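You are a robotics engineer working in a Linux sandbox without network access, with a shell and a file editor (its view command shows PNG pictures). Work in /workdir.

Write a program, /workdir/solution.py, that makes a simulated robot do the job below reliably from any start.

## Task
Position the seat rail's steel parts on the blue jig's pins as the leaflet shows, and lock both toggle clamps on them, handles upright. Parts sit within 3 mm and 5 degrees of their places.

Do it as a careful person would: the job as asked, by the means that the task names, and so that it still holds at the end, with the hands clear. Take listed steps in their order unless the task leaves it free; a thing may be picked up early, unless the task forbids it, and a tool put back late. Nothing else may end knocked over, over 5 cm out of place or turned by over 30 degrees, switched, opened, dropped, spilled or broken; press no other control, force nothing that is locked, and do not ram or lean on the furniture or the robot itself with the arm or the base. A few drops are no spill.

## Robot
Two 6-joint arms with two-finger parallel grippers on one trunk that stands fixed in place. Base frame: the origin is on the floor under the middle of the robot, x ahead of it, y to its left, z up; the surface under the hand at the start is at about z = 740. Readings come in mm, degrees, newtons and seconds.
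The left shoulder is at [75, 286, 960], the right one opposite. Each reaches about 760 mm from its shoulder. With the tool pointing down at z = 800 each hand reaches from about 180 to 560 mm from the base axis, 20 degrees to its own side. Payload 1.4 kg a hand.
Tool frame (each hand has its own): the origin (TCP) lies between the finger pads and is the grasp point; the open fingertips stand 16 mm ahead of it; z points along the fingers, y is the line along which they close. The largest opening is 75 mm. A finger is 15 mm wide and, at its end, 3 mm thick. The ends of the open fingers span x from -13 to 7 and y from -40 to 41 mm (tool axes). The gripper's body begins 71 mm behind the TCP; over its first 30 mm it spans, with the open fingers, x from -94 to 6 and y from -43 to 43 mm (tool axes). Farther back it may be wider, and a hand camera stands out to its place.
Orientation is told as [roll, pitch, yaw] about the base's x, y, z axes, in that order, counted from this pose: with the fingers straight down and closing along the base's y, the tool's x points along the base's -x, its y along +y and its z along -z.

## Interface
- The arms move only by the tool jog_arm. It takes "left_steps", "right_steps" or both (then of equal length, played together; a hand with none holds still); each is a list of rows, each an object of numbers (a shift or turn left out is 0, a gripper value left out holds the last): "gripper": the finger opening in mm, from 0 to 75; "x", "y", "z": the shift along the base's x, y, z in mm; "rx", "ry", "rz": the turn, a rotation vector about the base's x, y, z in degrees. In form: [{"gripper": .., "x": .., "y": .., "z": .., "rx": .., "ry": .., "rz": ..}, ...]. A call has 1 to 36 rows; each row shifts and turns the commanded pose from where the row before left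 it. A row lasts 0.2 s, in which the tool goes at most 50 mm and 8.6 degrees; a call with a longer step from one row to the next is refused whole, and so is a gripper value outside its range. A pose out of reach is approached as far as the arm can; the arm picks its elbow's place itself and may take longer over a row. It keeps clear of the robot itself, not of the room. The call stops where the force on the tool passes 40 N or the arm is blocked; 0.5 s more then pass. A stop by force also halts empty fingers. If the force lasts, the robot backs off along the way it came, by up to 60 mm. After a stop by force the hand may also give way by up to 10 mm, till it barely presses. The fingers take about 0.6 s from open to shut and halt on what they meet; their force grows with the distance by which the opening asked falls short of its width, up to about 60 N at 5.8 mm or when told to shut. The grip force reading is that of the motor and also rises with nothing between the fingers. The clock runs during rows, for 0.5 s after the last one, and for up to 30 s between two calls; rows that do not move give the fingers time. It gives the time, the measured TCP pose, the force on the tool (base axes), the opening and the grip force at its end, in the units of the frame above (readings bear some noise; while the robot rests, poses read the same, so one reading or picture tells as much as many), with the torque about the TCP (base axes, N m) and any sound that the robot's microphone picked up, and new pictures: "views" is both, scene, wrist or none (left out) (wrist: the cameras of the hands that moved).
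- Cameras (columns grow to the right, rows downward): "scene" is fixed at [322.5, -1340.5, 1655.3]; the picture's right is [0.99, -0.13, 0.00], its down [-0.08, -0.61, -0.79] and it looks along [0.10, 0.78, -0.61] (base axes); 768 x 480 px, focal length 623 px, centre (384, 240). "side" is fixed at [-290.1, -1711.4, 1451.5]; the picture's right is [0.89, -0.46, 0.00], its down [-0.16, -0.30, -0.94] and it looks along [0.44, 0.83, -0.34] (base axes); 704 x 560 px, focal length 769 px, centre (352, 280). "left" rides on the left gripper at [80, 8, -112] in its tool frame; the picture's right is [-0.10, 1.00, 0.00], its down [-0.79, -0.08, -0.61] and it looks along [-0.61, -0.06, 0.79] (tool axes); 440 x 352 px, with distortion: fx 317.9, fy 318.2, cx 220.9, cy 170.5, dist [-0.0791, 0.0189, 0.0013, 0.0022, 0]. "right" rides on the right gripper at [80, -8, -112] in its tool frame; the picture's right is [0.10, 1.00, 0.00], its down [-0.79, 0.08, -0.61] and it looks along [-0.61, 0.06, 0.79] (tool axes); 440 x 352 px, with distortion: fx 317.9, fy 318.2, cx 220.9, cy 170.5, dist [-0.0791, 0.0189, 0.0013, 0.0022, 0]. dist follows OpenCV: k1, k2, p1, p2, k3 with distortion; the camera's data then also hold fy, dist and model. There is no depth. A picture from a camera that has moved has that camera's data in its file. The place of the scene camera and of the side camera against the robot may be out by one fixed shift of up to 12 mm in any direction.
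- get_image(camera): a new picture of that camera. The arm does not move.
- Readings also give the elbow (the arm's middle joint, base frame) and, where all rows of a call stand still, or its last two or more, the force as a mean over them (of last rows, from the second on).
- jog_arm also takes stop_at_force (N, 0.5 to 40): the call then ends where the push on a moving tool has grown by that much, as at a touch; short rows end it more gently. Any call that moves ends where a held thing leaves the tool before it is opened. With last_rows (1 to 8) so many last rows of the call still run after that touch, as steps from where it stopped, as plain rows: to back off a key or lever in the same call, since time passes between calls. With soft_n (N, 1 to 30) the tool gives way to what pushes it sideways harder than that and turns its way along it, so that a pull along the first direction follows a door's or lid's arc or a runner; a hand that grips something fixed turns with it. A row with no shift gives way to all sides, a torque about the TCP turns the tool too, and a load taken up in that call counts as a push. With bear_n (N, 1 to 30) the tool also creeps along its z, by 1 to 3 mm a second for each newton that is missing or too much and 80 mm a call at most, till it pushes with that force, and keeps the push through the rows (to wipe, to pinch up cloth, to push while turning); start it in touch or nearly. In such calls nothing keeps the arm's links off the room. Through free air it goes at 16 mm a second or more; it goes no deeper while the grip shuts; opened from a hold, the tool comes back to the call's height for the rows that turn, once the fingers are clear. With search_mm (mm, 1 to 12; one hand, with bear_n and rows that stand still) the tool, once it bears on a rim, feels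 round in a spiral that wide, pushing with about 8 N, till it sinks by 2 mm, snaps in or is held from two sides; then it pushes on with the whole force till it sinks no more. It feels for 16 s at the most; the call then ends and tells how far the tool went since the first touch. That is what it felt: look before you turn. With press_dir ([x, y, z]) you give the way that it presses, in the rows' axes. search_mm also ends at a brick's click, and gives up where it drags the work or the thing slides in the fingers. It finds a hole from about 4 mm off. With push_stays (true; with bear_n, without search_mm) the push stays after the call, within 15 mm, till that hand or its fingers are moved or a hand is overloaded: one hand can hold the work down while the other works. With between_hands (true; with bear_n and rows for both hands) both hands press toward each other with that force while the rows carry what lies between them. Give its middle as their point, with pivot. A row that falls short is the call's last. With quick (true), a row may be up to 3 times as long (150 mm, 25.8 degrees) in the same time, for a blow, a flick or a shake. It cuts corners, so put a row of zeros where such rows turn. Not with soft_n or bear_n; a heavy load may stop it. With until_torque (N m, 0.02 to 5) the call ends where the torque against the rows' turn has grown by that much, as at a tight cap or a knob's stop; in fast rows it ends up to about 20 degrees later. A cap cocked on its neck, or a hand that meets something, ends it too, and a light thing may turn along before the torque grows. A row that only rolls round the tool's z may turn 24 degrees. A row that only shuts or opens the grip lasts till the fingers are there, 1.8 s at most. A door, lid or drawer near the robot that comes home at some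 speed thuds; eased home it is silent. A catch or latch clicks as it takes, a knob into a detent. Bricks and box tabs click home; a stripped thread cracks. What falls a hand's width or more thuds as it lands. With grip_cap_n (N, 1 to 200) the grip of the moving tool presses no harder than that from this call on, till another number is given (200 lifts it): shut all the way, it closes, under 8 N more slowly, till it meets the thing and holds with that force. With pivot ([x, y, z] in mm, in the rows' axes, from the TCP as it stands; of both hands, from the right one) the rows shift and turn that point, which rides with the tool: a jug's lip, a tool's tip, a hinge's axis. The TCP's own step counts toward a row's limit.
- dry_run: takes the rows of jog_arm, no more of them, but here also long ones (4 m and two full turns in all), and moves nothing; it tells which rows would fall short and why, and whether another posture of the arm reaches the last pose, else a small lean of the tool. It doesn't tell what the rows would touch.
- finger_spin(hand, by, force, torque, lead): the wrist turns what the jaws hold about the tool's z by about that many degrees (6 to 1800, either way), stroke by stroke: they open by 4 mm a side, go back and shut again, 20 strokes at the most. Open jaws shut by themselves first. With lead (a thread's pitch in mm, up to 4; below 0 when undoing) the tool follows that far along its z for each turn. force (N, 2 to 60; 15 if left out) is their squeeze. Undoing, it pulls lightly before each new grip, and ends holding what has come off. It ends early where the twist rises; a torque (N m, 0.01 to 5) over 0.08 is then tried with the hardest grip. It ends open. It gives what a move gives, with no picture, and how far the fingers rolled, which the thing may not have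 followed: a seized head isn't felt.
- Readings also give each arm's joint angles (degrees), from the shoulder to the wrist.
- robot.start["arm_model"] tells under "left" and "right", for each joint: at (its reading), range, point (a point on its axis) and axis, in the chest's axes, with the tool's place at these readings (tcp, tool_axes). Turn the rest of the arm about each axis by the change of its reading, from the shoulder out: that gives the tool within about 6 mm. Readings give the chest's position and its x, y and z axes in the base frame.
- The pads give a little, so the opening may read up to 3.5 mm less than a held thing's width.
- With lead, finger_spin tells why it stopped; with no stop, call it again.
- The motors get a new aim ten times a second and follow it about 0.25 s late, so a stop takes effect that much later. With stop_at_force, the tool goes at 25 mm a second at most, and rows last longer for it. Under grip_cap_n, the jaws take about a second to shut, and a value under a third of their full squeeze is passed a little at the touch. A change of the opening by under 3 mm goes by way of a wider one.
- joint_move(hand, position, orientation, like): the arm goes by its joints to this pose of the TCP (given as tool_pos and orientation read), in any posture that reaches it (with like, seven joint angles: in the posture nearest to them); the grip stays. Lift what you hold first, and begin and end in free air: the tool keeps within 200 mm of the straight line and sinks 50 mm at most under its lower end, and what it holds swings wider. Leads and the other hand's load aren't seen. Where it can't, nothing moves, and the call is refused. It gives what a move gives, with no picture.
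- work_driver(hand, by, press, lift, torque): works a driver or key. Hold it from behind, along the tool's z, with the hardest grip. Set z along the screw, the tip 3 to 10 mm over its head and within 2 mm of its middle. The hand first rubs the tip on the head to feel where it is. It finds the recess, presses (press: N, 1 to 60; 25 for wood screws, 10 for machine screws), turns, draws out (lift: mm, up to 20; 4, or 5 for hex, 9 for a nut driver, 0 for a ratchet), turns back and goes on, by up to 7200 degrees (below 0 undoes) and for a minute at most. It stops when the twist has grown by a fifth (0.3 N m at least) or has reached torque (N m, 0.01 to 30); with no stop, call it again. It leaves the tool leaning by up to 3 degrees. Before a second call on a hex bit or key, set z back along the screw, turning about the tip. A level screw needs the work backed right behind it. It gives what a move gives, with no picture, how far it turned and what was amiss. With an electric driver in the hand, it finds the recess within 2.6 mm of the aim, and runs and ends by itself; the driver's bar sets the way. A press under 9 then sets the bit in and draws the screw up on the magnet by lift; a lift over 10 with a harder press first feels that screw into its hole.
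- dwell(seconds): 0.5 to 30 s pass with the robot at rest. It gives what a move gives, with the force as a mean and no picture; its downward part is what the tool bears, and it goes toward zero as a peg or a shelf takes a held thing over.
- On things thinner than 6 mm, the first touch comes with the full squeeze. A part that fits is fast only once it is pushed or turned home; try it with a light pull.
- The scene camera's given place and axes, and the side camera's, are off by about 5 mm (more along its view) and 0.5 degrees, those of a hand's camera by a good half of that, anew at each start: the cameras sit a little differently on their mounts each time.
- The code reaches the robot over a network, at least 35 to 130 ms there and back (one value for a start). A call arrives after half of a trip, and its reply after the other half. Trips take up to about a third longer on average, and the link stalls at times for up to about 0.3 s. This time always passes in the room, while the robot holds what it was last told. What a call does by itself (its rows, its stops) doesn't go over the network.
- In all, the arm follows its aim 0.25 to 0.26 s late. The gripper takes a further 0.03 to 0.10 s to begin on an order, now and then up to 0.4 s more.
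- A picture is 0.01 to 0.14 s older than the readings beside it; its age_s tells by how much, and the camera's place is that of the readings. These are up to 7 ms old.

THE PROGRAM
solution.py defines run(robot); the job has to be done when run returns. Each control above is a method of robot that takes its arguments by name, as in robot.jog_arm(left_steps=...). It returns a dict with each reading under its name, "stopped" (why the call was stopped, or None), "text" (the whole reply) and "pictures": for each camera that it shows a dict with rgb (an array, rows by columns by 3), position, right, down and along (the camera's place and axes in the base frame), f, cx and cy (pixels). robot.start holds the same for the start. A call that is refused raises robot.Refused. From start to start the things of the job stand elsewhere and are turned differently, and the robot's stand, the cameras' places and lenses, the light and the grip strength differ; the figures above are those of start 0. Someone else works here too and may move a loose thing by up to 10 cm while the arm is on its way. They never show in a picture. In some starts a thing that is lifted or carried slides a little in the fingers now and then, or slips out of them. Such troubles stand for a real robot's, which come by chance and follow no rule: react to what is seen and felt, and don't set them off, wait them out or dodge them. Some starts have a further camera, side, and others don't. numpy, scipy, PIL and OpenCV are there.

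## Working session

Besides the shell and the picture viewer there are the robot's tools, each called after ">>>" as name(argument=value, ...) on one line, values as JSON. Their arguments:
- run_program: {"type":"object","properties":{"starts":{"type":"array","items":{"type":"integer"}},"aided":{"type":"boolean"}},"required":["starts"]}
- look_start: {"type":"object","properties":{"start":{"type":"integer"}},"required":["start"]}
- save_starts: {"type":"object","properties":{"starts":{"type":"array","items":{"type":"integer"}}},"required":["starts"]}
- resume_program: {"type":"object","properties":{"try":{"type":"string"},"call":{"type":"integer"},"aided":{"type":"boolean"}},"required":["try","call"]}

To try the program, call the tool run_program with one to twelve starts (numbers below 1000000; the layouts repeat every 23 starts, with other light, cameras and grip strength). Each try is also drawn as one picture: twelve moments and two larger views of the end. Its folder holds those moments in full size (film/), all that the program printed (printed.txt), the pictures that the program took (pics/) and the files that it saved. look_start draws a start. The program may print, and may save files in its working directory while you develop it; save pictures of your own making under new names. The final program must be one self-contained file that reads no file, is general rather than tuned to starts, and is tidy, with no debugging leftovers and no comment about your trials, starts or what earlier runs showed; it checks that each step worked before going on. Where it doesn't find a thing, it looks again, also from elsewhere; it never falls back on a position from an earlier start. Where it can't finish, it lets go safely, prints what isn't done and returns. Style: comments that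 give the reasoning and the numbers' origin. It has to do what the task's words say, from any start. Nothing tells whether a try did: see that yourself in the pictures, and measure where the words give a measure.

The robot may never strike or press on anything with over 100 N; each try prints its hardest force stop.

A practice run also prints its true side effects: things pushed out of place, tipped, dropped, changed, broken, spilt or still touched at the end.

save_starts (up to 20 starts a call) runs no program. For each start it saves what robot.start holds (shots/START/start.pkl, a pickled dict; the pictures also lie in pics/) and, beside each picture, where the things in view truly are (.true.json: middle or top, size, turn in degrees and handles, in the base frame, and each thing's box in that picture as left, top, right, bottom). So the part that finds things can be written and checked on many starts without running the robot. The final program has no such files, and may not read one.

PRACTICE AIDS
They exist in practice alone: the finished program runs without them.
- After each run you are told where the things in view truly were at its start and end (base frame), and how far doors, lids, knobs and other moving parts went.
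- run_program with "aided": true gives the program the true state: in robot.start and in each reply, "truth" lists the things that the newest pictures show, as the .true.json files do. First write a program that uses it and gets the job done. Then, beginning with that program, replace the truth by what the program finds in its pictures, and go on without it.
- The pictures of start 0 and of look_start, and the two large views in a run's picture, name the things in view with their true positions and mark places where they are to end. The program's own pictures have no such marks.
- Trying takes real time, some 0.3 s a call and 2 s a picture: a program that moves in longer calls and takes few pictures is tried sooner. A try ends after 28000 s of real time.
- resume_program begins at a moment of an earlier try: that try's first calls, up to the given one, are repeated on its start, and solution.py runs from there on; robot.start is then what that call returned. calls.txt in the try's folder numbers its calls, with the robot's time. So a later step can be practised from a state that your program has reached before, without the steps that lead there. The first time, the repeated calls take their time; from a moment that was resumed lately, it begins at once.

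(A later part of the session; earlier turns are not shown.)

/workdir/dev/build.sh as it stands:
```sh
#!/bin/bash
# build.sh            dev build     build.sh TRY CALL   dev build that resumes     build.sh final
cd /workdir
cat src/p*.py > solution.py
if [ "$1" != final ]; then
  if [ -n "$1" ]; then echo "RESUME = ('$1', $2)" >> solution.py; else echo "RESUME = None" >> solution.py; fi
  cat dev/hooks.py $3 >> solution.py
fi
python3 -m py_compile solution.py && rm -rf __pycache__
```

```bash
cd /workdir; cat src/p9*
```

```text
# ------------------------------------------------------------------------------- job

class Job:
    """The steps of the leaflet. One arm works at a time; the other waits drawn in, at its own side."""

    PATIENCE = 16  # moves and setbacks that one step of the leaflet may take
    ON_PINS, SET_DOWN = (0.5, 0.5, 0.3, 0.3, 0.3, 1.5), (2, 2, 0.3, 0.1, 0.1, 2)  # how far off a part may be when let go

    def __init__(self, robot):
        self.arms = {hand: Arm(robot, hand) for hand in HANDS}
        self.room = Room(robot, self.arms)
        self.belief, self.planner = self.room.belief, Planner(self.room)
        self.cameras = [camera for camera in robot.start["pictures"] if camera not in HANDS]
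        self.way_out = {}  # for a hand that is down among the things, the pose to back off to
        self.locked = []
        for arm in self.arms.values():
            arm.on_move = self.belief.moved

    # ---- moving

    def margin(self, hand):
        """Room to keep on the way. An arm is some 30 mm off until the jig has been seen from it."""
        return 18.0 if self.room.jig_views[hand] >= 2 else 45.0

    def travel(self, hand, goal, gap=None):
        """Go to these joint angles round all obstacles."""
        arm, part = self.arms[hand], self.room.held(hand)
        cloud = hand_balls(max(arm.gap, gap or 0))
        if part:
            cloud = np.vstack([cloud, balls(carry(inv(self.belief.tool(hand)) @ self.room.place(part), part.kind.skin), 0)])
        margin = self.margin(hand)
        path = Space(self.room, hand, plan=False).route(goal, cloud, margin)
        if path is None:
            raise Setback(f"the {hand} arm has no clear way")
        self.way_out.pop(hand, None)
        # The slower the arm goes, the closer it keeps to its way.
        arm.glide([(q, (0.7 if part else 1.0) * np.interp(spare, (margin - 14, margin), (0.4, 1))) for q, spare in path], gap)
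        if np.abs(arm.q - goal).max() > 5:
            raise Setback(f"the {hand} arm didn't get where it was sent")

    def park(self, hand):
        if np.abs(self.arms[hand].q - Space.PARKED).max() > 5:
            self.travel(hand, Space.PARKED, 75)

    def use(self, hand):
        self.park(HANDS[hand == HANDS[0]])

    def miss(self, hand, aim, spots):
        """How far some spots of the tool frame are from where the aim puts them: across, and too high."""
        error = carry(self.belief.tool(hand), spots) - carry(aim, spots)
        return np.linalg.norm(error[:, :2], axis=1).max(), error[:, 2].mean()

    def slide(self, hand, aim):
        """Go straight and slowly, in pieces short enough for the joints' arcs not to matter."""
        start = self.belief.tool(hand)
        step = untwist(inv(start) @ aim)
        pieces = int(np.linalg.norm(step[:3]) / 28) + 1
        path = [self.belief.joints(hand, start @ twist(step * (k + 1) / pieces)) for k in range(pieces)]
        self.arms[hand].glide([(q.clip(JOINT_MIN - 2, JOINT_MAX + 2), 0.3) for q in path])

    def creep(self, hand, aim):
        """Go straight in short steps that leave no force behind, so that a part on its pins doesn't jam."""
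        start = self.belief.tool(hand)
        step = untwist(inv(start) @ aim)
        for share in np.linspace(0, 1, int(np.linalg.norm(step[:3]) / 10) + 2)[1:]:
            self.arms[hand].nudge(self.belief.joints(hand, start @ twist(step * share)).clip(JOINT_MIN - 2, JOINT_MAX + 2))

    def settle(self, hand, aim, spots, tolerances, free=True):
        """Shake the arm until the spots are near their aim, across and in height. free: whether it is sure to touch nothing."""
        arm = self.arms[hand]
        if free:
            arm.anchor()
        for leniency in (1.0, 1.2, 1.4, 1.6, 1.8, 1.8, 1.8):
            arm.home_in(self.belief.joints(hand, aim)) if free else arm.nudge(self.belief.joints(hand, aim), shake=True)
            if np.all(np.abs(self.miss(hand, aim, spots)) < leniency * np.array(tolerances)):
                return
        raise Setback(f"the {hand} arm won't come to rest at its aim")

    def press(self, hand, aim, spots, tolerance):
        """Go down to an aim and tell how far above it the arm stays. Only a near miss gets a push, of some 1 N a mm."""
        for push in (0, 2, 4, 6):
            self.arms[hand].nudge(self.belief.joints(hand, shift(z=-push) @ aim), shake=True)
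            high = self.miss(hand, aim, spots)[1]
            if high < tolerance or (push and high > 5.5):
                break
        return high

    def look_at(self, hand, thing, R, distance, doubt=None):
        """Look at a thing from about that far along the tool's axis; from elsewhere if that doesn't show it."""
        thing.fit = None
        for tries in range(3):
            goals = list(itertools.islice(self.planner.viewpoints(hand, thing, R, distance + 30 * tries, self.margin(hand)), 1 + 8 * tries))
            if goals:
                self.travel(hand, goals[-1], 75)
                self.room.look(hand, {thing: doubt})
                if not thing.known or (thing.fit and thing.fit.share > 0.3):
                    break
        return thing.known and thing.fit is not None

    def across(self, turn=0):
        """The tool's axes for a slanting view across the rail from the robot's side, which shows heights."""
        J = self.room.place(self.room.jig)
        return J[:3, :3] @ rz(turn + 180 * (J[0, 0] < 0)) @ ry(-20) @ DOWN

    # ---- finding

    def survey(self, needed):
        """Look round until every thing is found and each loose part has been seen plainly twice.

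        The search is longer while a thing of the needed kinds is missing."""
        room = self.room
        lacking = lambda: [thing.kind.name for thing in room.missing() if thing.kind in (JIG, LEAFLET, *needed)]
        for looks in range(45):
            doubtful = [part for part in room.loose() if part.sightings < 2]
            raw = [hand for hand in HANDS if room.jig_views[hand] < 2]
            if not (room.missing() or doubtful or raw) or (looks >= 20 and not lacking()):
                break
            if looks % 10 == 0 and (looks or not room.jig.known):
                for hand in HANDS:
                    self.park(hand)
                room.unseen = np.maximum(room.unseen, 0.05)
                for camera in self.cameras:
                    if room.missing():
                        room.look(camera)
            near = lambda thing, size: np.exp(-0.5 * np.square((room.CELLS - room.place(thing)[:3, 3]) / size).sum(1))
            if room.jig.known and raw:
                wanted, hands = near(room.jig, 60), raw[:1]
            else:
                wanted = room.unseen * bool(room.missing()) * (near(room.jig, 300) if room.jig.known else 1)
                wanted, hands = wanted + sum(near(part, 20) for part in doubtful) * max(wanted.max(), 0.01), HANDS
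            for hand, goal in self.planner.lookouts(wanted, hands, max(map(self.margin, hands)) + 5)[:3]:
                try:
                    self.use(hand)
                    self.travel(hand, goal, 75)
                except Setback:
                    continue
                room.look(hand)
                break
        if lacking():
            raise LookupError("not found: " + ", ".join(lacking()))
        room.note_ground()

    # ---- loading

    def pick(self, part, hand, grip):
        room, belief, arm, kind, pinch = self.room, self.belief, self.arms[hand], part.kind, grip.pinch
        aim = lambda height=0.0: room.place(part) @ shift(*grip.way * height) @ grip.coming
        planned, tips = aim(), FINGERTIP[None]
        part.tried.append((hand, grip))
        self.use(hand)
        if not self.look_at(hand, part, planned[:3, :3], 90 + kind.body.high[2]) or apart(aim(), planned) > 20:
            raise Setback(f"the {kind.name} isn't where it was")
        if self.planner.stance(Space(room, hand, skip=[part], slack=1.0), kind, room.place(part), grip, True) >= BLOCKED:
            raise Setback(f"the {kind.name} lies otherwise than it seemed")
        rise = self.planner.rise(kind, room.place(part))
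        self.travel(hand, belief.joints(hand, aim(rise)), grip.wide)
        room.look(hand)
        if not (part.fit or room.screened(hand, part)) or apart(aim(), planned) > 20:
            raise Setback(f"the {kind.name} isn't where it was")
        self.way_out[hand] = aim(rise)
        self.settle(hand, aim(rise), tips, (2.0, 4.5))
        self.slide(hand, aim(12))
        if pinch.in_holes:  # which leave the fingers 2 mm all round, and take only their tips
            self.settle(hand, aim(10), tips, (1.2, 3.0))
        self.settle(hand, aim(), tips, (1.3, 0.9) if pinch.in_holes else (2.0, 2.3), free=False)

        # The closing jaws centre the part and square it to the pads; the rest stays as it was.
        lay, on_pins, grasp = room.place(part), part.parent is room.jig, belief.tool(hand)
        lifted = lambda height: shift(*lay[:3, :3] @ grip.way * height) @ grasp
        in_hand = inv(grip.pose @ twist(untwist(inv(aim()) @ grasp) * (1, 0, 1, 0, 1, 0)))
        askew = 0.4 * np.abs(untwist(inv(grip.pose) @ grip.coming)[3:])  # friction may leave some of it
        # Slick pads squeeze sloping faces out of a firm grip, rough ones need it: if one force has failed, another may hold.
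        arm.grip(grip.shut, (30, 22, FIRM, 17)[len(part.tried) % 4] if pinch.sloping else FIRM)
        part.grip, part.origin, part.tumbled = grip, Place(lay), False
        belief.put(part, in_hand, np.r_[1.2, 0.8, 1.2, 2 + askew], parent=hand, pivot=shift(*FINGERTIP))
        if abs(arm.gap - abs(pinch.width)) < 6:
            arm.load = kind.weight, carry(in_hand, kind.centre)
            (self.creep if on_pins else self.slide)(hand, lifted(rise))
            if self.in_fingers(part, hand) or room.screened(hand, part):
                return
            self.slide(hand, lifted(rise - 12 if on_pins else 4))
        arm.grip(grip.wide)
        belief.put(part, lay, kind.spread)
        raise Setback(f"the {kind.name} wasn't gripped well")

    def in_fingers(self, part, hand):
        """See how the part sits in the fingers: as it was, slid a little, or swung about the pads."""
        for doubt in (Room.SLID, 2.5 * Room.SLID, (6, 2, 6, 4, 30, 4)):
            self.room.look(hand, {part: doubt})
            if part.fit:
                return True
        return False

    def put(self, part, hand, place):
        room, belief, arm, kind = self.room, self.belief, self.arms[hand], part.kind
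        held = lambda: inv(belief.tool(hand)) @ room.place(part)
        aim = lambda height: shift(z=height) @ self.planner.pose_of(place) @ inv(held())
        holes = lambda: carry(held(), kind.holes)

        def check():
            if place.jig and not self.in_fingers(part, hand):
                raise Setback(f"the {kind.name} isn't seen in the fingers")
            grip = Grip(inv(held()), part.grip.pinch)
            cost = self.planner.stance(Space(room, hand, slack=2.0), kind, self.planner.pose_of(place), grip, False)
            if cost >= BLOCKED and place is not part.origin:
                raise Setback(f"the {kind.name} sits in the fingers otherwise than planned")

        rise, hover = self.planner.rise(kind, self.planner.pose_of(place)), place.through + 5
        self.travel(hand, belief.joints(hand, aim(rise)))
        if not place.jig:
            room.look(hand)
        check()
        self.way_out[hand] = aim(rise)
        self.settle(hand, aim(rise), holes(), (3.0, 4.5))
        if place.jig:
            self.slide(hand, aim(hover + 2))
            check()
            self.settle(hand, aim(hover), holes(), (1.1, 3.0))
        else:
            self.slide(hand, aim(hover + 6))
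        # Down in short steps: a part that has missed its pin holds the soft arm back.
        for height in [*np.arange(hover - 12, 3, -12), 0]:
            high = self.press(hand, aim(height), holes(), 3.5 if height else 1.0)
            if high > 4.5 and height + high > (min(10, place.through / 2) if place.jig else 10):
                raise Setback(f"the {kind.name} doesn't go down")
        arm.grip(part.grip.free)
        belief.put(part, place.pose, self.ON_PINS if place.jig else self.SET_DOWN, parent=place.jig)
        self.slide(hand, shift(z=rise) @ belief.tool(hand))

    def seated(self, part, hand, place):
        """Whether a part is seen at a place. Across the line of sight a fit is good to 1 mm, and a part that
        is 3 mm too high or 5 degrees askew shows some 2 mm off; along that line a fit tells little.

        Among the jig's many edges a fit may go astray, so one bad view can be outvoted by two good ones."""
        votes = 0
        for turn, doubt in ((0, 1), (40, 2), (-40, 2), (0, 3)):
            self.belief.put(part, place.pose, self.ON_PINS, parent=place.jig)
            seen = self.look_at(hand, part, self.across(turn), 110, doubt * np.array([1.5, 1.5, 3, 1.5, 1.5, 4]))
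            wanted, found = (carry(inv(self.belief.camera(hand)) @ T, part.kind.skin) for T in (self.planner.pose_of(place), self.room.place(part)))
            votes += 1 if seen and np.linalg.norm(np.cross(found, unit(wanted)), axis=1).mean() < 1.6 else -1
            if votes > 0:
                # The pins hold it truer than a fit tells; from now on it helps to place the cameras.
                self.belief.put(part, place.pose, [0.4, 0.4, 0.2, 0.2, 0.2, 25 / part.kind.body.radius], parent=place.jig)
                return True
            if votes < -1 and seen:
                break
        if not seen:
            self.room.lose(part)
        return False

    def place_for(self, part, kind):
        """A part that is left in the hand goes on toward its place if it is of this kind and is seen, else onto
        the table, or at worst back to where it was taken."""
        onward = part.kind is kind and self.in_fingers(part, part.parent)
        moves = self.planner.moves(part, False, aside=None if onward else np.zeros((0, 4)))
        return moves[0][-1] if moves else part.origin

    def load(self, kind):
        """Move one part a step on: onto one of this kind's places, or on the table where that helps."""
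        room = self.room
        if part := next(filter(None, map(room.held, HANDS)), None):
            hand, place = part.parent, self.place_for(part, kind)
        else:
            self.survey([kind])
            _, part, hand, grip, place = self.planner.next_move([part for part in room.parts if part.kind is kind and part not in room.loaded])
            self.pick(part, hand, grip)
        self.put(part, hand, place)
        if place.pose[2, 2] < 0.99:  # let go on an edge, it tips over
            room.lose(part)
        elif not place.jig:
            part.tried = []
            self.look_at(hand, part, self.belief.tool(hand)[:3, :3], 120)
        elif self.seated(part, hand, place):
            room.loaded[part] = min(room.places[kind], key=lambda other: apart(other.pose, place.pose))
        else:
            raise Setback(f"the {kind.name} doesn't sit right")

    # ---- clamping

    def upright(self, hand, clamp, axle):
        """Look at a clamp's handle, and tell whether it stands upright; its angle is seen to about 1 degree."""
        for turn, doubt in ((0, 2), (30, 8), (-30, 30)):
            if self.look_at(hand, clamp, self.across(turn), 130, (0, 0, 0, doubt, 0, 0)):
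                return abs(self.room.angle(clamp, axle)) < 2.5
        raise Setback("a clamp's handle isn't seen")

    def lock(self, clamp, axle):
        """Pinch a clamp's handle, swing it up, push it home and see that it stays there."""
        room, belief = self.room, self.belief
        hand, arc = self.planner.swing(clamp, axle)
        arm, aim = self.arms[hand], lambda angle: room.place(room.jig) @ axle @ arc(angle)
        self.use(hand)
        if not self.upright(hand, clamp, axle):
            now, tips = room.angle(clamp, axle), FINGERTIP[None]
            self.travel(hand, belief.joints(hand, aim(now) @ shift(z=-40)), HANDLE + 14)
            room.look(hand)
            self.way_out[hand] = aim(now) @ shift(z=-40)
            self.settle(hand, aim(now) @ shift(z=-40), tips, (2.5, 4.0))
            self.slide(hand, aim(now))
            self.settle(hand, aim(now), tips, (1.8, 2.5))
            arm.grip(HANDLE - 4)  # lightly, so that the handle can turn between the pads
            try:
                if arm.gap < HANDLE - 3:
                    raise Setback("the fingers missed a clamp's handle")
                # The toggle resists over its last 8 degrees. It is home when the pinch gets no farther at about
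                # upright; each degree of command beyond that presses with some 4 N.
                for angle in np.r_[np.arange(now - 8, 8, -8), np.arange(4, -9, -2)]:
                    arm.nudge(belief.joints(hand, aim(angle)))
                    pinch = carry(inv(room.place(room.jig) @ axle) @ belief.tool(hand), PINCH)
                    before, now = now, math.degrees(math.atan2(pinch[1], pinch[2]))
                    if now < 2 and now - angle > 2.5 and before - now < 0.8:
                        break
            finally:
                belief.put(clamp, axle @ pose(rx(-max(now, 0))), [0.3, 0.3, 0.3, 3, 0.2, 0.2], parent=room.jig)
                self.way_out[hand] = belief.tool(hand) @ shift(z=-40)
                arm.grip(HANDLE + 14)
            self.slide(hand, self.way_out[hand])
            if not self.upright(hand, clamp, axle):
                raise Setback("a clamp's handle isn't upright")
        self.locked.append(clamp)

    # ---- the whole

    def back_off(self):
        """After a setback, a hand that is down among the things goes out the way it came."""
        for hand, arm in self.arms.items():
            if not self.room.held(hand):
                arm.load = None
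            if hand in self.way_out and apart(self.way_out[hand], self.belief.tool(hand)) > 5:
                self.creep(hand, self.way_out[hand])
            self.way_out.pop(hand, None)

    def insist(self, step, done):
        """Repeat a step until it is done, backing off after each setback."""
        troubled = False
        for _ in range(self.PATIENCE):
            try:
                if troubled:
                    troubled = False
                    self.back_off()
                step()
            except Setback as setback:
                print("Trying again:", setback)
                troubled = True
                for part in filter(None, map(self.room.held, HANDS)) if isinstance(setback, Slip) else []:
                    self.room.lose(part)
            if done():
                return
        raise TimeoutError("too many setbacks")

    def work(self):
        for kind, _ in STEPS:
            if self.room.vacant(kind):
                self.insist(lambda: self.load(kind), lambda: not self.room.vacant(kind))
        for clamp, axle in zip(self.room.clamps, CLAMP_AXLES):
            self.insist(lambda: self.lock(clamp, axle), lambda: clamp in self.locked)

    def stand_clear(self):
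        """Set down whatever is still held, and draw both arms in."""
        for part in filter(None, map(self.room.held, HANDS)):
            self.put(part, part.parent, self.place_for(part, None))
        for hand in HANDS:
            self.park(hand)

    def undone(self):
        parts = [f"{kind.name} not in place" for kind, _ in STEPS for _ in self.room.vacant(kind)]
        return parts + ["clamp not locked"] * (len(self.room.clamps) - len(self.locked))


def run(robot):
    job = Job(robot)
    resting = lambda: all(np.abs(arm.q - Space.PARKED).max() <= 5 for arm in job.arms.values())
    for task in (job.work, lambda: job.insist(job.stand_clear, resting)):
        try:
            task()
        except Exception as trouble:  # whatever stopped the work, the hands still have to let go and clear off
            print("Giving up:", trouble)
    print("Not done: " + ", ".join(job.undone()) if job.undone() else "All parts are on their pins and both clamps are locked.")
```

```bash
cd /workdir; dev/build.sh final; cp solution.py tmp/final_044.py; wc solution.py; cat dev/hooks.py; cat dev/wraps.py; cat dev/replay.py; cat dev/lg
```

```text
  2122  15910 120484 solution.py


# ======================================================================= DEV HOOKS
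import pickle as _pk, time as _tm, os as _os, traceback as _tb, io as _io, sys as _sys
np.set_printoptions(precision=1, suppress=True, linewidth=200)
_NAMES = {'deep rail channel': CHANNEL, 'shallow closing panel': PANEL, 'dark bulkhead': BULKHEAD, 'weld nut': NUT, 'seat bracket': SEAT, 'belt bracket': BELT}
class _D: limit = float(open('/workdir/dev/limit').read()); repeats = 0; why = None; calls = 0; clock = 0; truth = []; depth = 0; job = None; pics = 0; log = None; t0 = _tm.time(); last = None; force = {}
def _log(*a):
    if _D.log is None: _D.log = open('dev.txt', 'w')
    print(f"[{_D.calls:4d} {_D.clock:6.0f}s]" + '  ' * _D.depth, *a, file=_D.log, flush=True)
class _Robot:
    def __init__(s, r): s.r = r; s.start = r.start; s.Refused = r.Refused
    def __getattr__(s, n):
        f = getattr(s.r, n)
        def g(**k):
            if _D.clock > _D.limit or _D.repeats > 5: raise KeyboardInterrupt
            rep = f(**k); _D.calls += 1; _D.clock = rep.get('clock', _D.clock); _D.last = rep
            if n == 'get_image':
                t = rep.get('truth'); _D.truth = (t.get('things', []) if isinstance(t, dict) else t) or []
            if n != 'get_image' and (rep.get('stopped') or any(w in rep['text'] for w in ('reach', 'short', 'sound', 'heard', 'thud', 'click'))):
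                _log('!!', rep.get('stopped'), '|', ' / '.join(l for l in rep['text'].split('\n') if not l.startswith(('left_', 'right_', 'chest', 'clock', 'stopped in')))[:400])
            return rep
        return g
def _desc(a):
    if isinstance(a, Thing): return a.kind.name
    if isinstance(a, Kind): return a.name
    if isinstance(a, str): return a
    if isinstance(a, Place): return f"{'jig' if a.jig else 'table'}{a.pose[:3,3]}@{math.degrees(math.atan2(a.pose[1,0],a.pose[0,0])):.0f}"
    if isinstance(a, Grip): return f"grip(w{a.pinch.width} pitch{-math.degrees(math.asin(a.pose[2,0])):.0f}" + ('' if np.allclose(a.pose, a.coming) else f" askew{untwist(inv(a.pose)@a.coming)[3:].round()} way{a.way}") + ')'
    if isinstance(a, (int, float)): return f"{a:.1f}"
    return ''
def _wrap(cls, name, after=None):
    f = getattr(cls, name)
    def g(s, *a, **k):
        if not after: _log(name, *filter(None, map(_desc, a)))
        _D.depth += 1; c = _tm.process_time(); n = _D.calls
        try: r = f(s, *a, **k)
        except Setback as e:
            _D.depth -= 1; _log(name, 'SETBACK', e)
            if _D.depth == 0: _D.repeats = _D.repeats + 1 if str(e) == _D.why and "injected" not in str(e) else 0; _D.why = str(e)
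            raise
        _D.depth -= 1
        if after: _log(name, after(s, r, *a, **k), f"({_D.calls-n} calls, cpu {_tm.process_time()-c:.1f})")
        return r
    setattr(cls, name, g)
def _cl(room, c):
    return f" angle {room.angle(c, CLAMP_AXLES[room.clamps.index(c)]):.1f} true {[t['now'] for t in _D.truth if t['name'].endswith('clamp')]}"
def _err(room, part):
    T = room.place(part); c = [t for t in _D.truth if _NAMES.get(t['name']) is part.kind]
    if not c: return ''
    pts = carry(T, np.vstack(part.kind.body.solids)); m = carry(T, part.kind.body.middle)
    t = min(c, key=lambda t: np.linalg.norm(m - t['centre'])); per = 360 / len(part.kind.turns)
    dy = (math.degrees(math.atan2(T[1, 0], T[0, 0])) - (t['yaw'] - 90) + per / 2) % per - per / 2
    return f" e{m - t['centre']} {dy:.0f}d tilt{math.degrees(math.acos(min(1,T[2,2]))):.0f}/{t['tilt']}"
def _after_look(room, view, camera, doubts={}):
    k = 2 if camera in HANDS else 1
    im = (255 * (view.rgb / 255.) ** 0.7).astype(np.uint8); im[view.mask > 0] = im[view.mask > 0] * 0.8
    im = cv2.resize(im, None, fx=k, fy=k, interpolation=cv2.INTER_CUBIC); out = []
    for th in [room.jig, room.leaflet] + room.clamps + room.parts:
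        if not th.known: continue
        T = inv(room.belief.camera(camera)) @ room.place(th); tr = Trace(view, th.kind, T, room.blockers(camera, th))
        if len(tr.points):
            for u in (tr.at(T)[0] + .5) * k - .5: cv2.circle(im, tuple(np.rint(u * 16).astype(int)), 10, (255, 0, 0) if th.fit else (0, 255, 255), -1, cv2.LINE_AA, 4)
        if th.fit and (th.parent in HANDS or th in doubts or th is room.jig or (th in room.parts and th.parent is None and th.sightings < 2 and th.fit.share > .6)):
            out.append(f"{th.kind.name[:5]}{'*' if th.parent in HANDS else ''} q{th.fit.quality:.2f} sh{th.fit.share:.1f} s{th.fit.surprise:.0f}{'D' if th.fit.doubt is not None else ''}" + (_err(room, th) if th in room.parts else _cl(room, th) if th in room.clamps else ''))
        elif th in doubts: out.append(f"{th.kind.name[:5]} NOFIT")
    _os.makedirs('ov', exist_ok=True); cv2.imwrite(f'ov/{_D.calls:04d}.jpg', im[..., ::-1], [1, 88])
    _save(f'ov/{_D.calls:04d}.pkl', dict(before=_D.before, picture=_D.last['pictures'][camera], camera=camera, truth=_D.truth, doubts=[(([room.jig, room.leaflet] + room.clamps + room.parts).index(t), d) for t, d in doubts.items()]))
    return f"{camera}: " + '; '.join(out) + (f" missing {[t.kind.name[:4] for t in room.missing()]}" if room.missing() else '')
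_G = {k: v for k, v in globals().items() if isinstance(v, Kind)}
_CLS = {k: v for k, v in globals().items() if isinstance(v, type) and k[0] != '_'}
class _P(_pk.Pickler):
    def persistent_id(s, o):
        if isinstance(o, Kind): return next(k for k, v in _G.items() if v is o)
        if isinstance(o, _Robot): return 'robot'
        if isinstance(o, type) and _CLS.get(o.__name__) is o: return 'class ' + o.__name__
        if isinstance(o, View) and not hasattr(o, '_keep'): return 'none'
class _U(_pk.Unpickler):
    def persistent_load(s, i): return s.robot if i == 'robot' else None if i == 'none' else _CLS[i[6:]] if i.startswith('class ') else _G[i]
def _dumps(o):
    b = _io.BytesIO(); _P(b).dump(o); return b.getvalue()
def _loads(b, robot):
    u = _U(_io.BytesIO(b)); u.robot = robot; return u.load()
def _save(fn, o): open(fn, 'wb').write(_pk.dumps(o))
_look = Room.look
def _look2(s, *a, **k):
    _D.before = _dumps(_D.job); return _look(s, *a, **k)
Room.look = _look2
_wrap(Room, 'look', _after_look)
exec(open('/workdir/dev/wraps.py').read())
def _lenses(job, robot):
    job.room.lenses = {h: View(h, _pk.loads(open('/workdir/tmp/lens.pkl', 'rb').read())[h]) for h in HANDS}
    for v in job.room.lenses.values(): v.mask[300:] = 1; v.mask[200:, :110] = 1; v.mask[200:, 330:] = 1
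_run, _Job = run, Job
def run(robot):
    global Job
    robot = _Robot(robot); _os.makedirs('ov', exist_ok=True)
    if RESUME:
        d = _pk.load(open(f'/workdir/runs/{RESUME[0]}/ov/{RESUME[1]:04d}.pkl', 'rb')); _D.calls = RESUME[1] - 1
        job = _loads(d['before'], robot); _lenses(job, robot)
    else: job = _Job(robot)
    if 'experiment' in globals(): _D.job = job; return experiment(job, robot)
    _D.job = job; Job = lambda r: job; work = job.work
    def work2():
        try: work()
        except Exception: _log(_tb.format_exc()); print(_tb.format_exc()[-500:]); raise
    _Job.work = lambda s: work2()
    try: _run(robot)
    except KeyboardInterrupt: print('DEV STOP')
    print(f"END calls {_D.calls} clock {_D.clock:.0f} cpu {_tm.process_time():.0f} real {_tm.time() - _D.t0:.0f}")
for _n in ('survey', 'pick', 'put', 'back_off', 'look_at', 'lock'): _wrap(Job, _n)
_wrap(Job, 'travel', lambda s, r, hand, goal, gap=None: f"{hand} {s.belief.tool(hand)[:3,3]} q{goal.round()} off{s.arms[hand].q-goal} legs{getattr(_D,'legs',0)}")
_wrap(Job, 'settle', lambda s, r, hand, aim, spots, tol, free=True: f"tol {tol} miss {np.array(s.miss(hand,aim,spots))} sag{s.arms[hand].sag}")
_wrap(Job, 'press', lambda s, r, hand, aim, spots, tol: f"tol {tol} miss {np.array(s.miss(hand,aim,spots))}")
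_wrap(Job, 'slide', lambda s, r, hand, aim: f"miss {untwist(inv(aim)@s.belief.tool(hand))} F{np.array(_D.last[hand+'_wrist_force'])}")
_wrap(Arm, 'nudge', lambda s, r, goal, shake=False: f"{'shake ' if shake else ''}off {s.q-goal} dp {forward(s.hand,s.q)[:3,3]-forward(s.hand,goal)[:3,3]} F{np.array(_D.last[s.hand+'_wrist_force'])}")
_wrap(Arm, 'grip', lambda s, r, gap, force=200: f"{gap} cap {force:.0f} -> {s.gap} {_D.last[s.hand+'_gripper_force']}N")
_wrap(Planner, 'next_move', lambda s, r, parts: f"{s.room.place(r[1])[:3,3]} -> " + ' '.join(map(_desc, r)))
_wrap(Job, 'seated', lambda s, r, part, hand, place: f"{r} {part.kind.name} {untwist(inv(s.planner.pose_of(place)) @ s.room.place(part))}")
_route = Space.route
def _route2(s, goal, cloud, margin):
    r = _route(s, goal, cloud, margin); _D.legs = r and [round(x[1]) for x in r]
    if r is None: _log('ROUTE None', margin); _save(f'ov/route{_D.calls:04d}.pkl', dict(before=_dumps(_D.job), hand=s.hand, goal=goal, cloud=cloud, margin=margin))
    return r
Space.route = _route2
_anchor = Arm.anchor
def _anchor2(s):
    q, n = s.q, _D.calls; _anchor(s)
    if _D.calls == n or np.abs(s.q - q).max() > 0.5: _log('anchor', 'REFUSED' if _D.calls == n else s.q - q)
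Arm.anchor = _anchor2
_D.inject = float(open('/workdir/dev/inject').read()); _D.carry = False; _D.rng = np.random.default_rng()
_glide, _travel = Arm.glide, Job.travel
def _travel2(s, hand, goal, gap=None):
    _D.carry = s.room.held(hand)
    try: return _travel(s, hand, goal, gap)
    finally: _D.carry = False
def _glide2(s, path, gap=None):
    if not _D.carry or _D.rng.random() > _D.inject * (0.5 if _D.carry.kind is CHANNEL else 1) * (not getattr(_D.carry, "dropped", 0)): return _glide(s, path, gap)
    qs = [s.q] + [q for q, _ in path]; L = np.cumsum([0] + [np.linalg.norm((b - a) * Space.LEVERS) for a, b in zip(qs, qs[1:])])
    at = L[-1] * _D.rng.uniform(0.1, 0.8); k = int(np.searchsorted(L, at))
    _glide(s, path[:k - 1] + [(qs[k - 1] + (qs[k] - qs[k - 1]) * (at - L[k - 1]) / (L[k] - L[k - 1]), path[k - 1][1])], gap)
    _log('INJECT drop', _D.carry.kind.name, _D.job.room.place(_D.carry)[:3, 3], 'jig frame', (inv(_D.job.room.place(_D.job.room.jig)) @ _D.job.room.place(_D.carry))[:3, 3])
    _D.carry.dropped = 1; s.grip(_D.carry.grip.wide); s.play([s.aim] * 3)
    raise Slip('left the tool (injected)')
Arm.glide, Job.travel = _glide2, _travel2
# load the Job as it was before a picture:  job,d = state('011_start3',106)
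exec(open('/workdir/dev/env.py').read())
RESUME=None
_h=open('/workdir/dev/hooks.py').read()
exec(_h[:_h.index('_look = Room.look')]); exec(_h[_h.index('def _lenses'):_h.index('def run(robot)')])
class Stub:
    def __init__(s,d): s.d=d
    def get_image(s,camera): return {'pictures':{camera:s.d['picture']}}
def state(run,call):
    d=pickle.load(open(f'/workdir/runs/{run}/ov/{call:04d}.pkl','rb')); r=Stub(d); job=_loads(d['before'],r); _lenses(job,r); _D.truth=d['truth']
    room=job.room; things=[room.jig,room.leaflet]+room.clamps+room.parts; d['doubts']={things[i]:x for i,x in d['doubts']}
    return job,d
#!/bin/bash
# lg RUN FROM TO [exclude regex]
awk -v a=${2:-0} -v b=${3:-99999} '{ if (match($0,/^\[ *[0-9]+/)) n=substr($0,2,RLENGTH-1)+0; if (n>=a && n<=b) print }' /workdir/runs/$1/dev.txt | grep -v -E "${4:-nudge|travel|look_at|survey|slide|settle}" | sed -E 's/ \([0-9]+ calls, cpu [0-9]\.[0-9]\)//; s/sag\[.*//; s/ +/ /g; s/\[ /[/g; s/\. / /g; s/ [0-9]+s\]/]/' | cut -c1-${W:-170}
```

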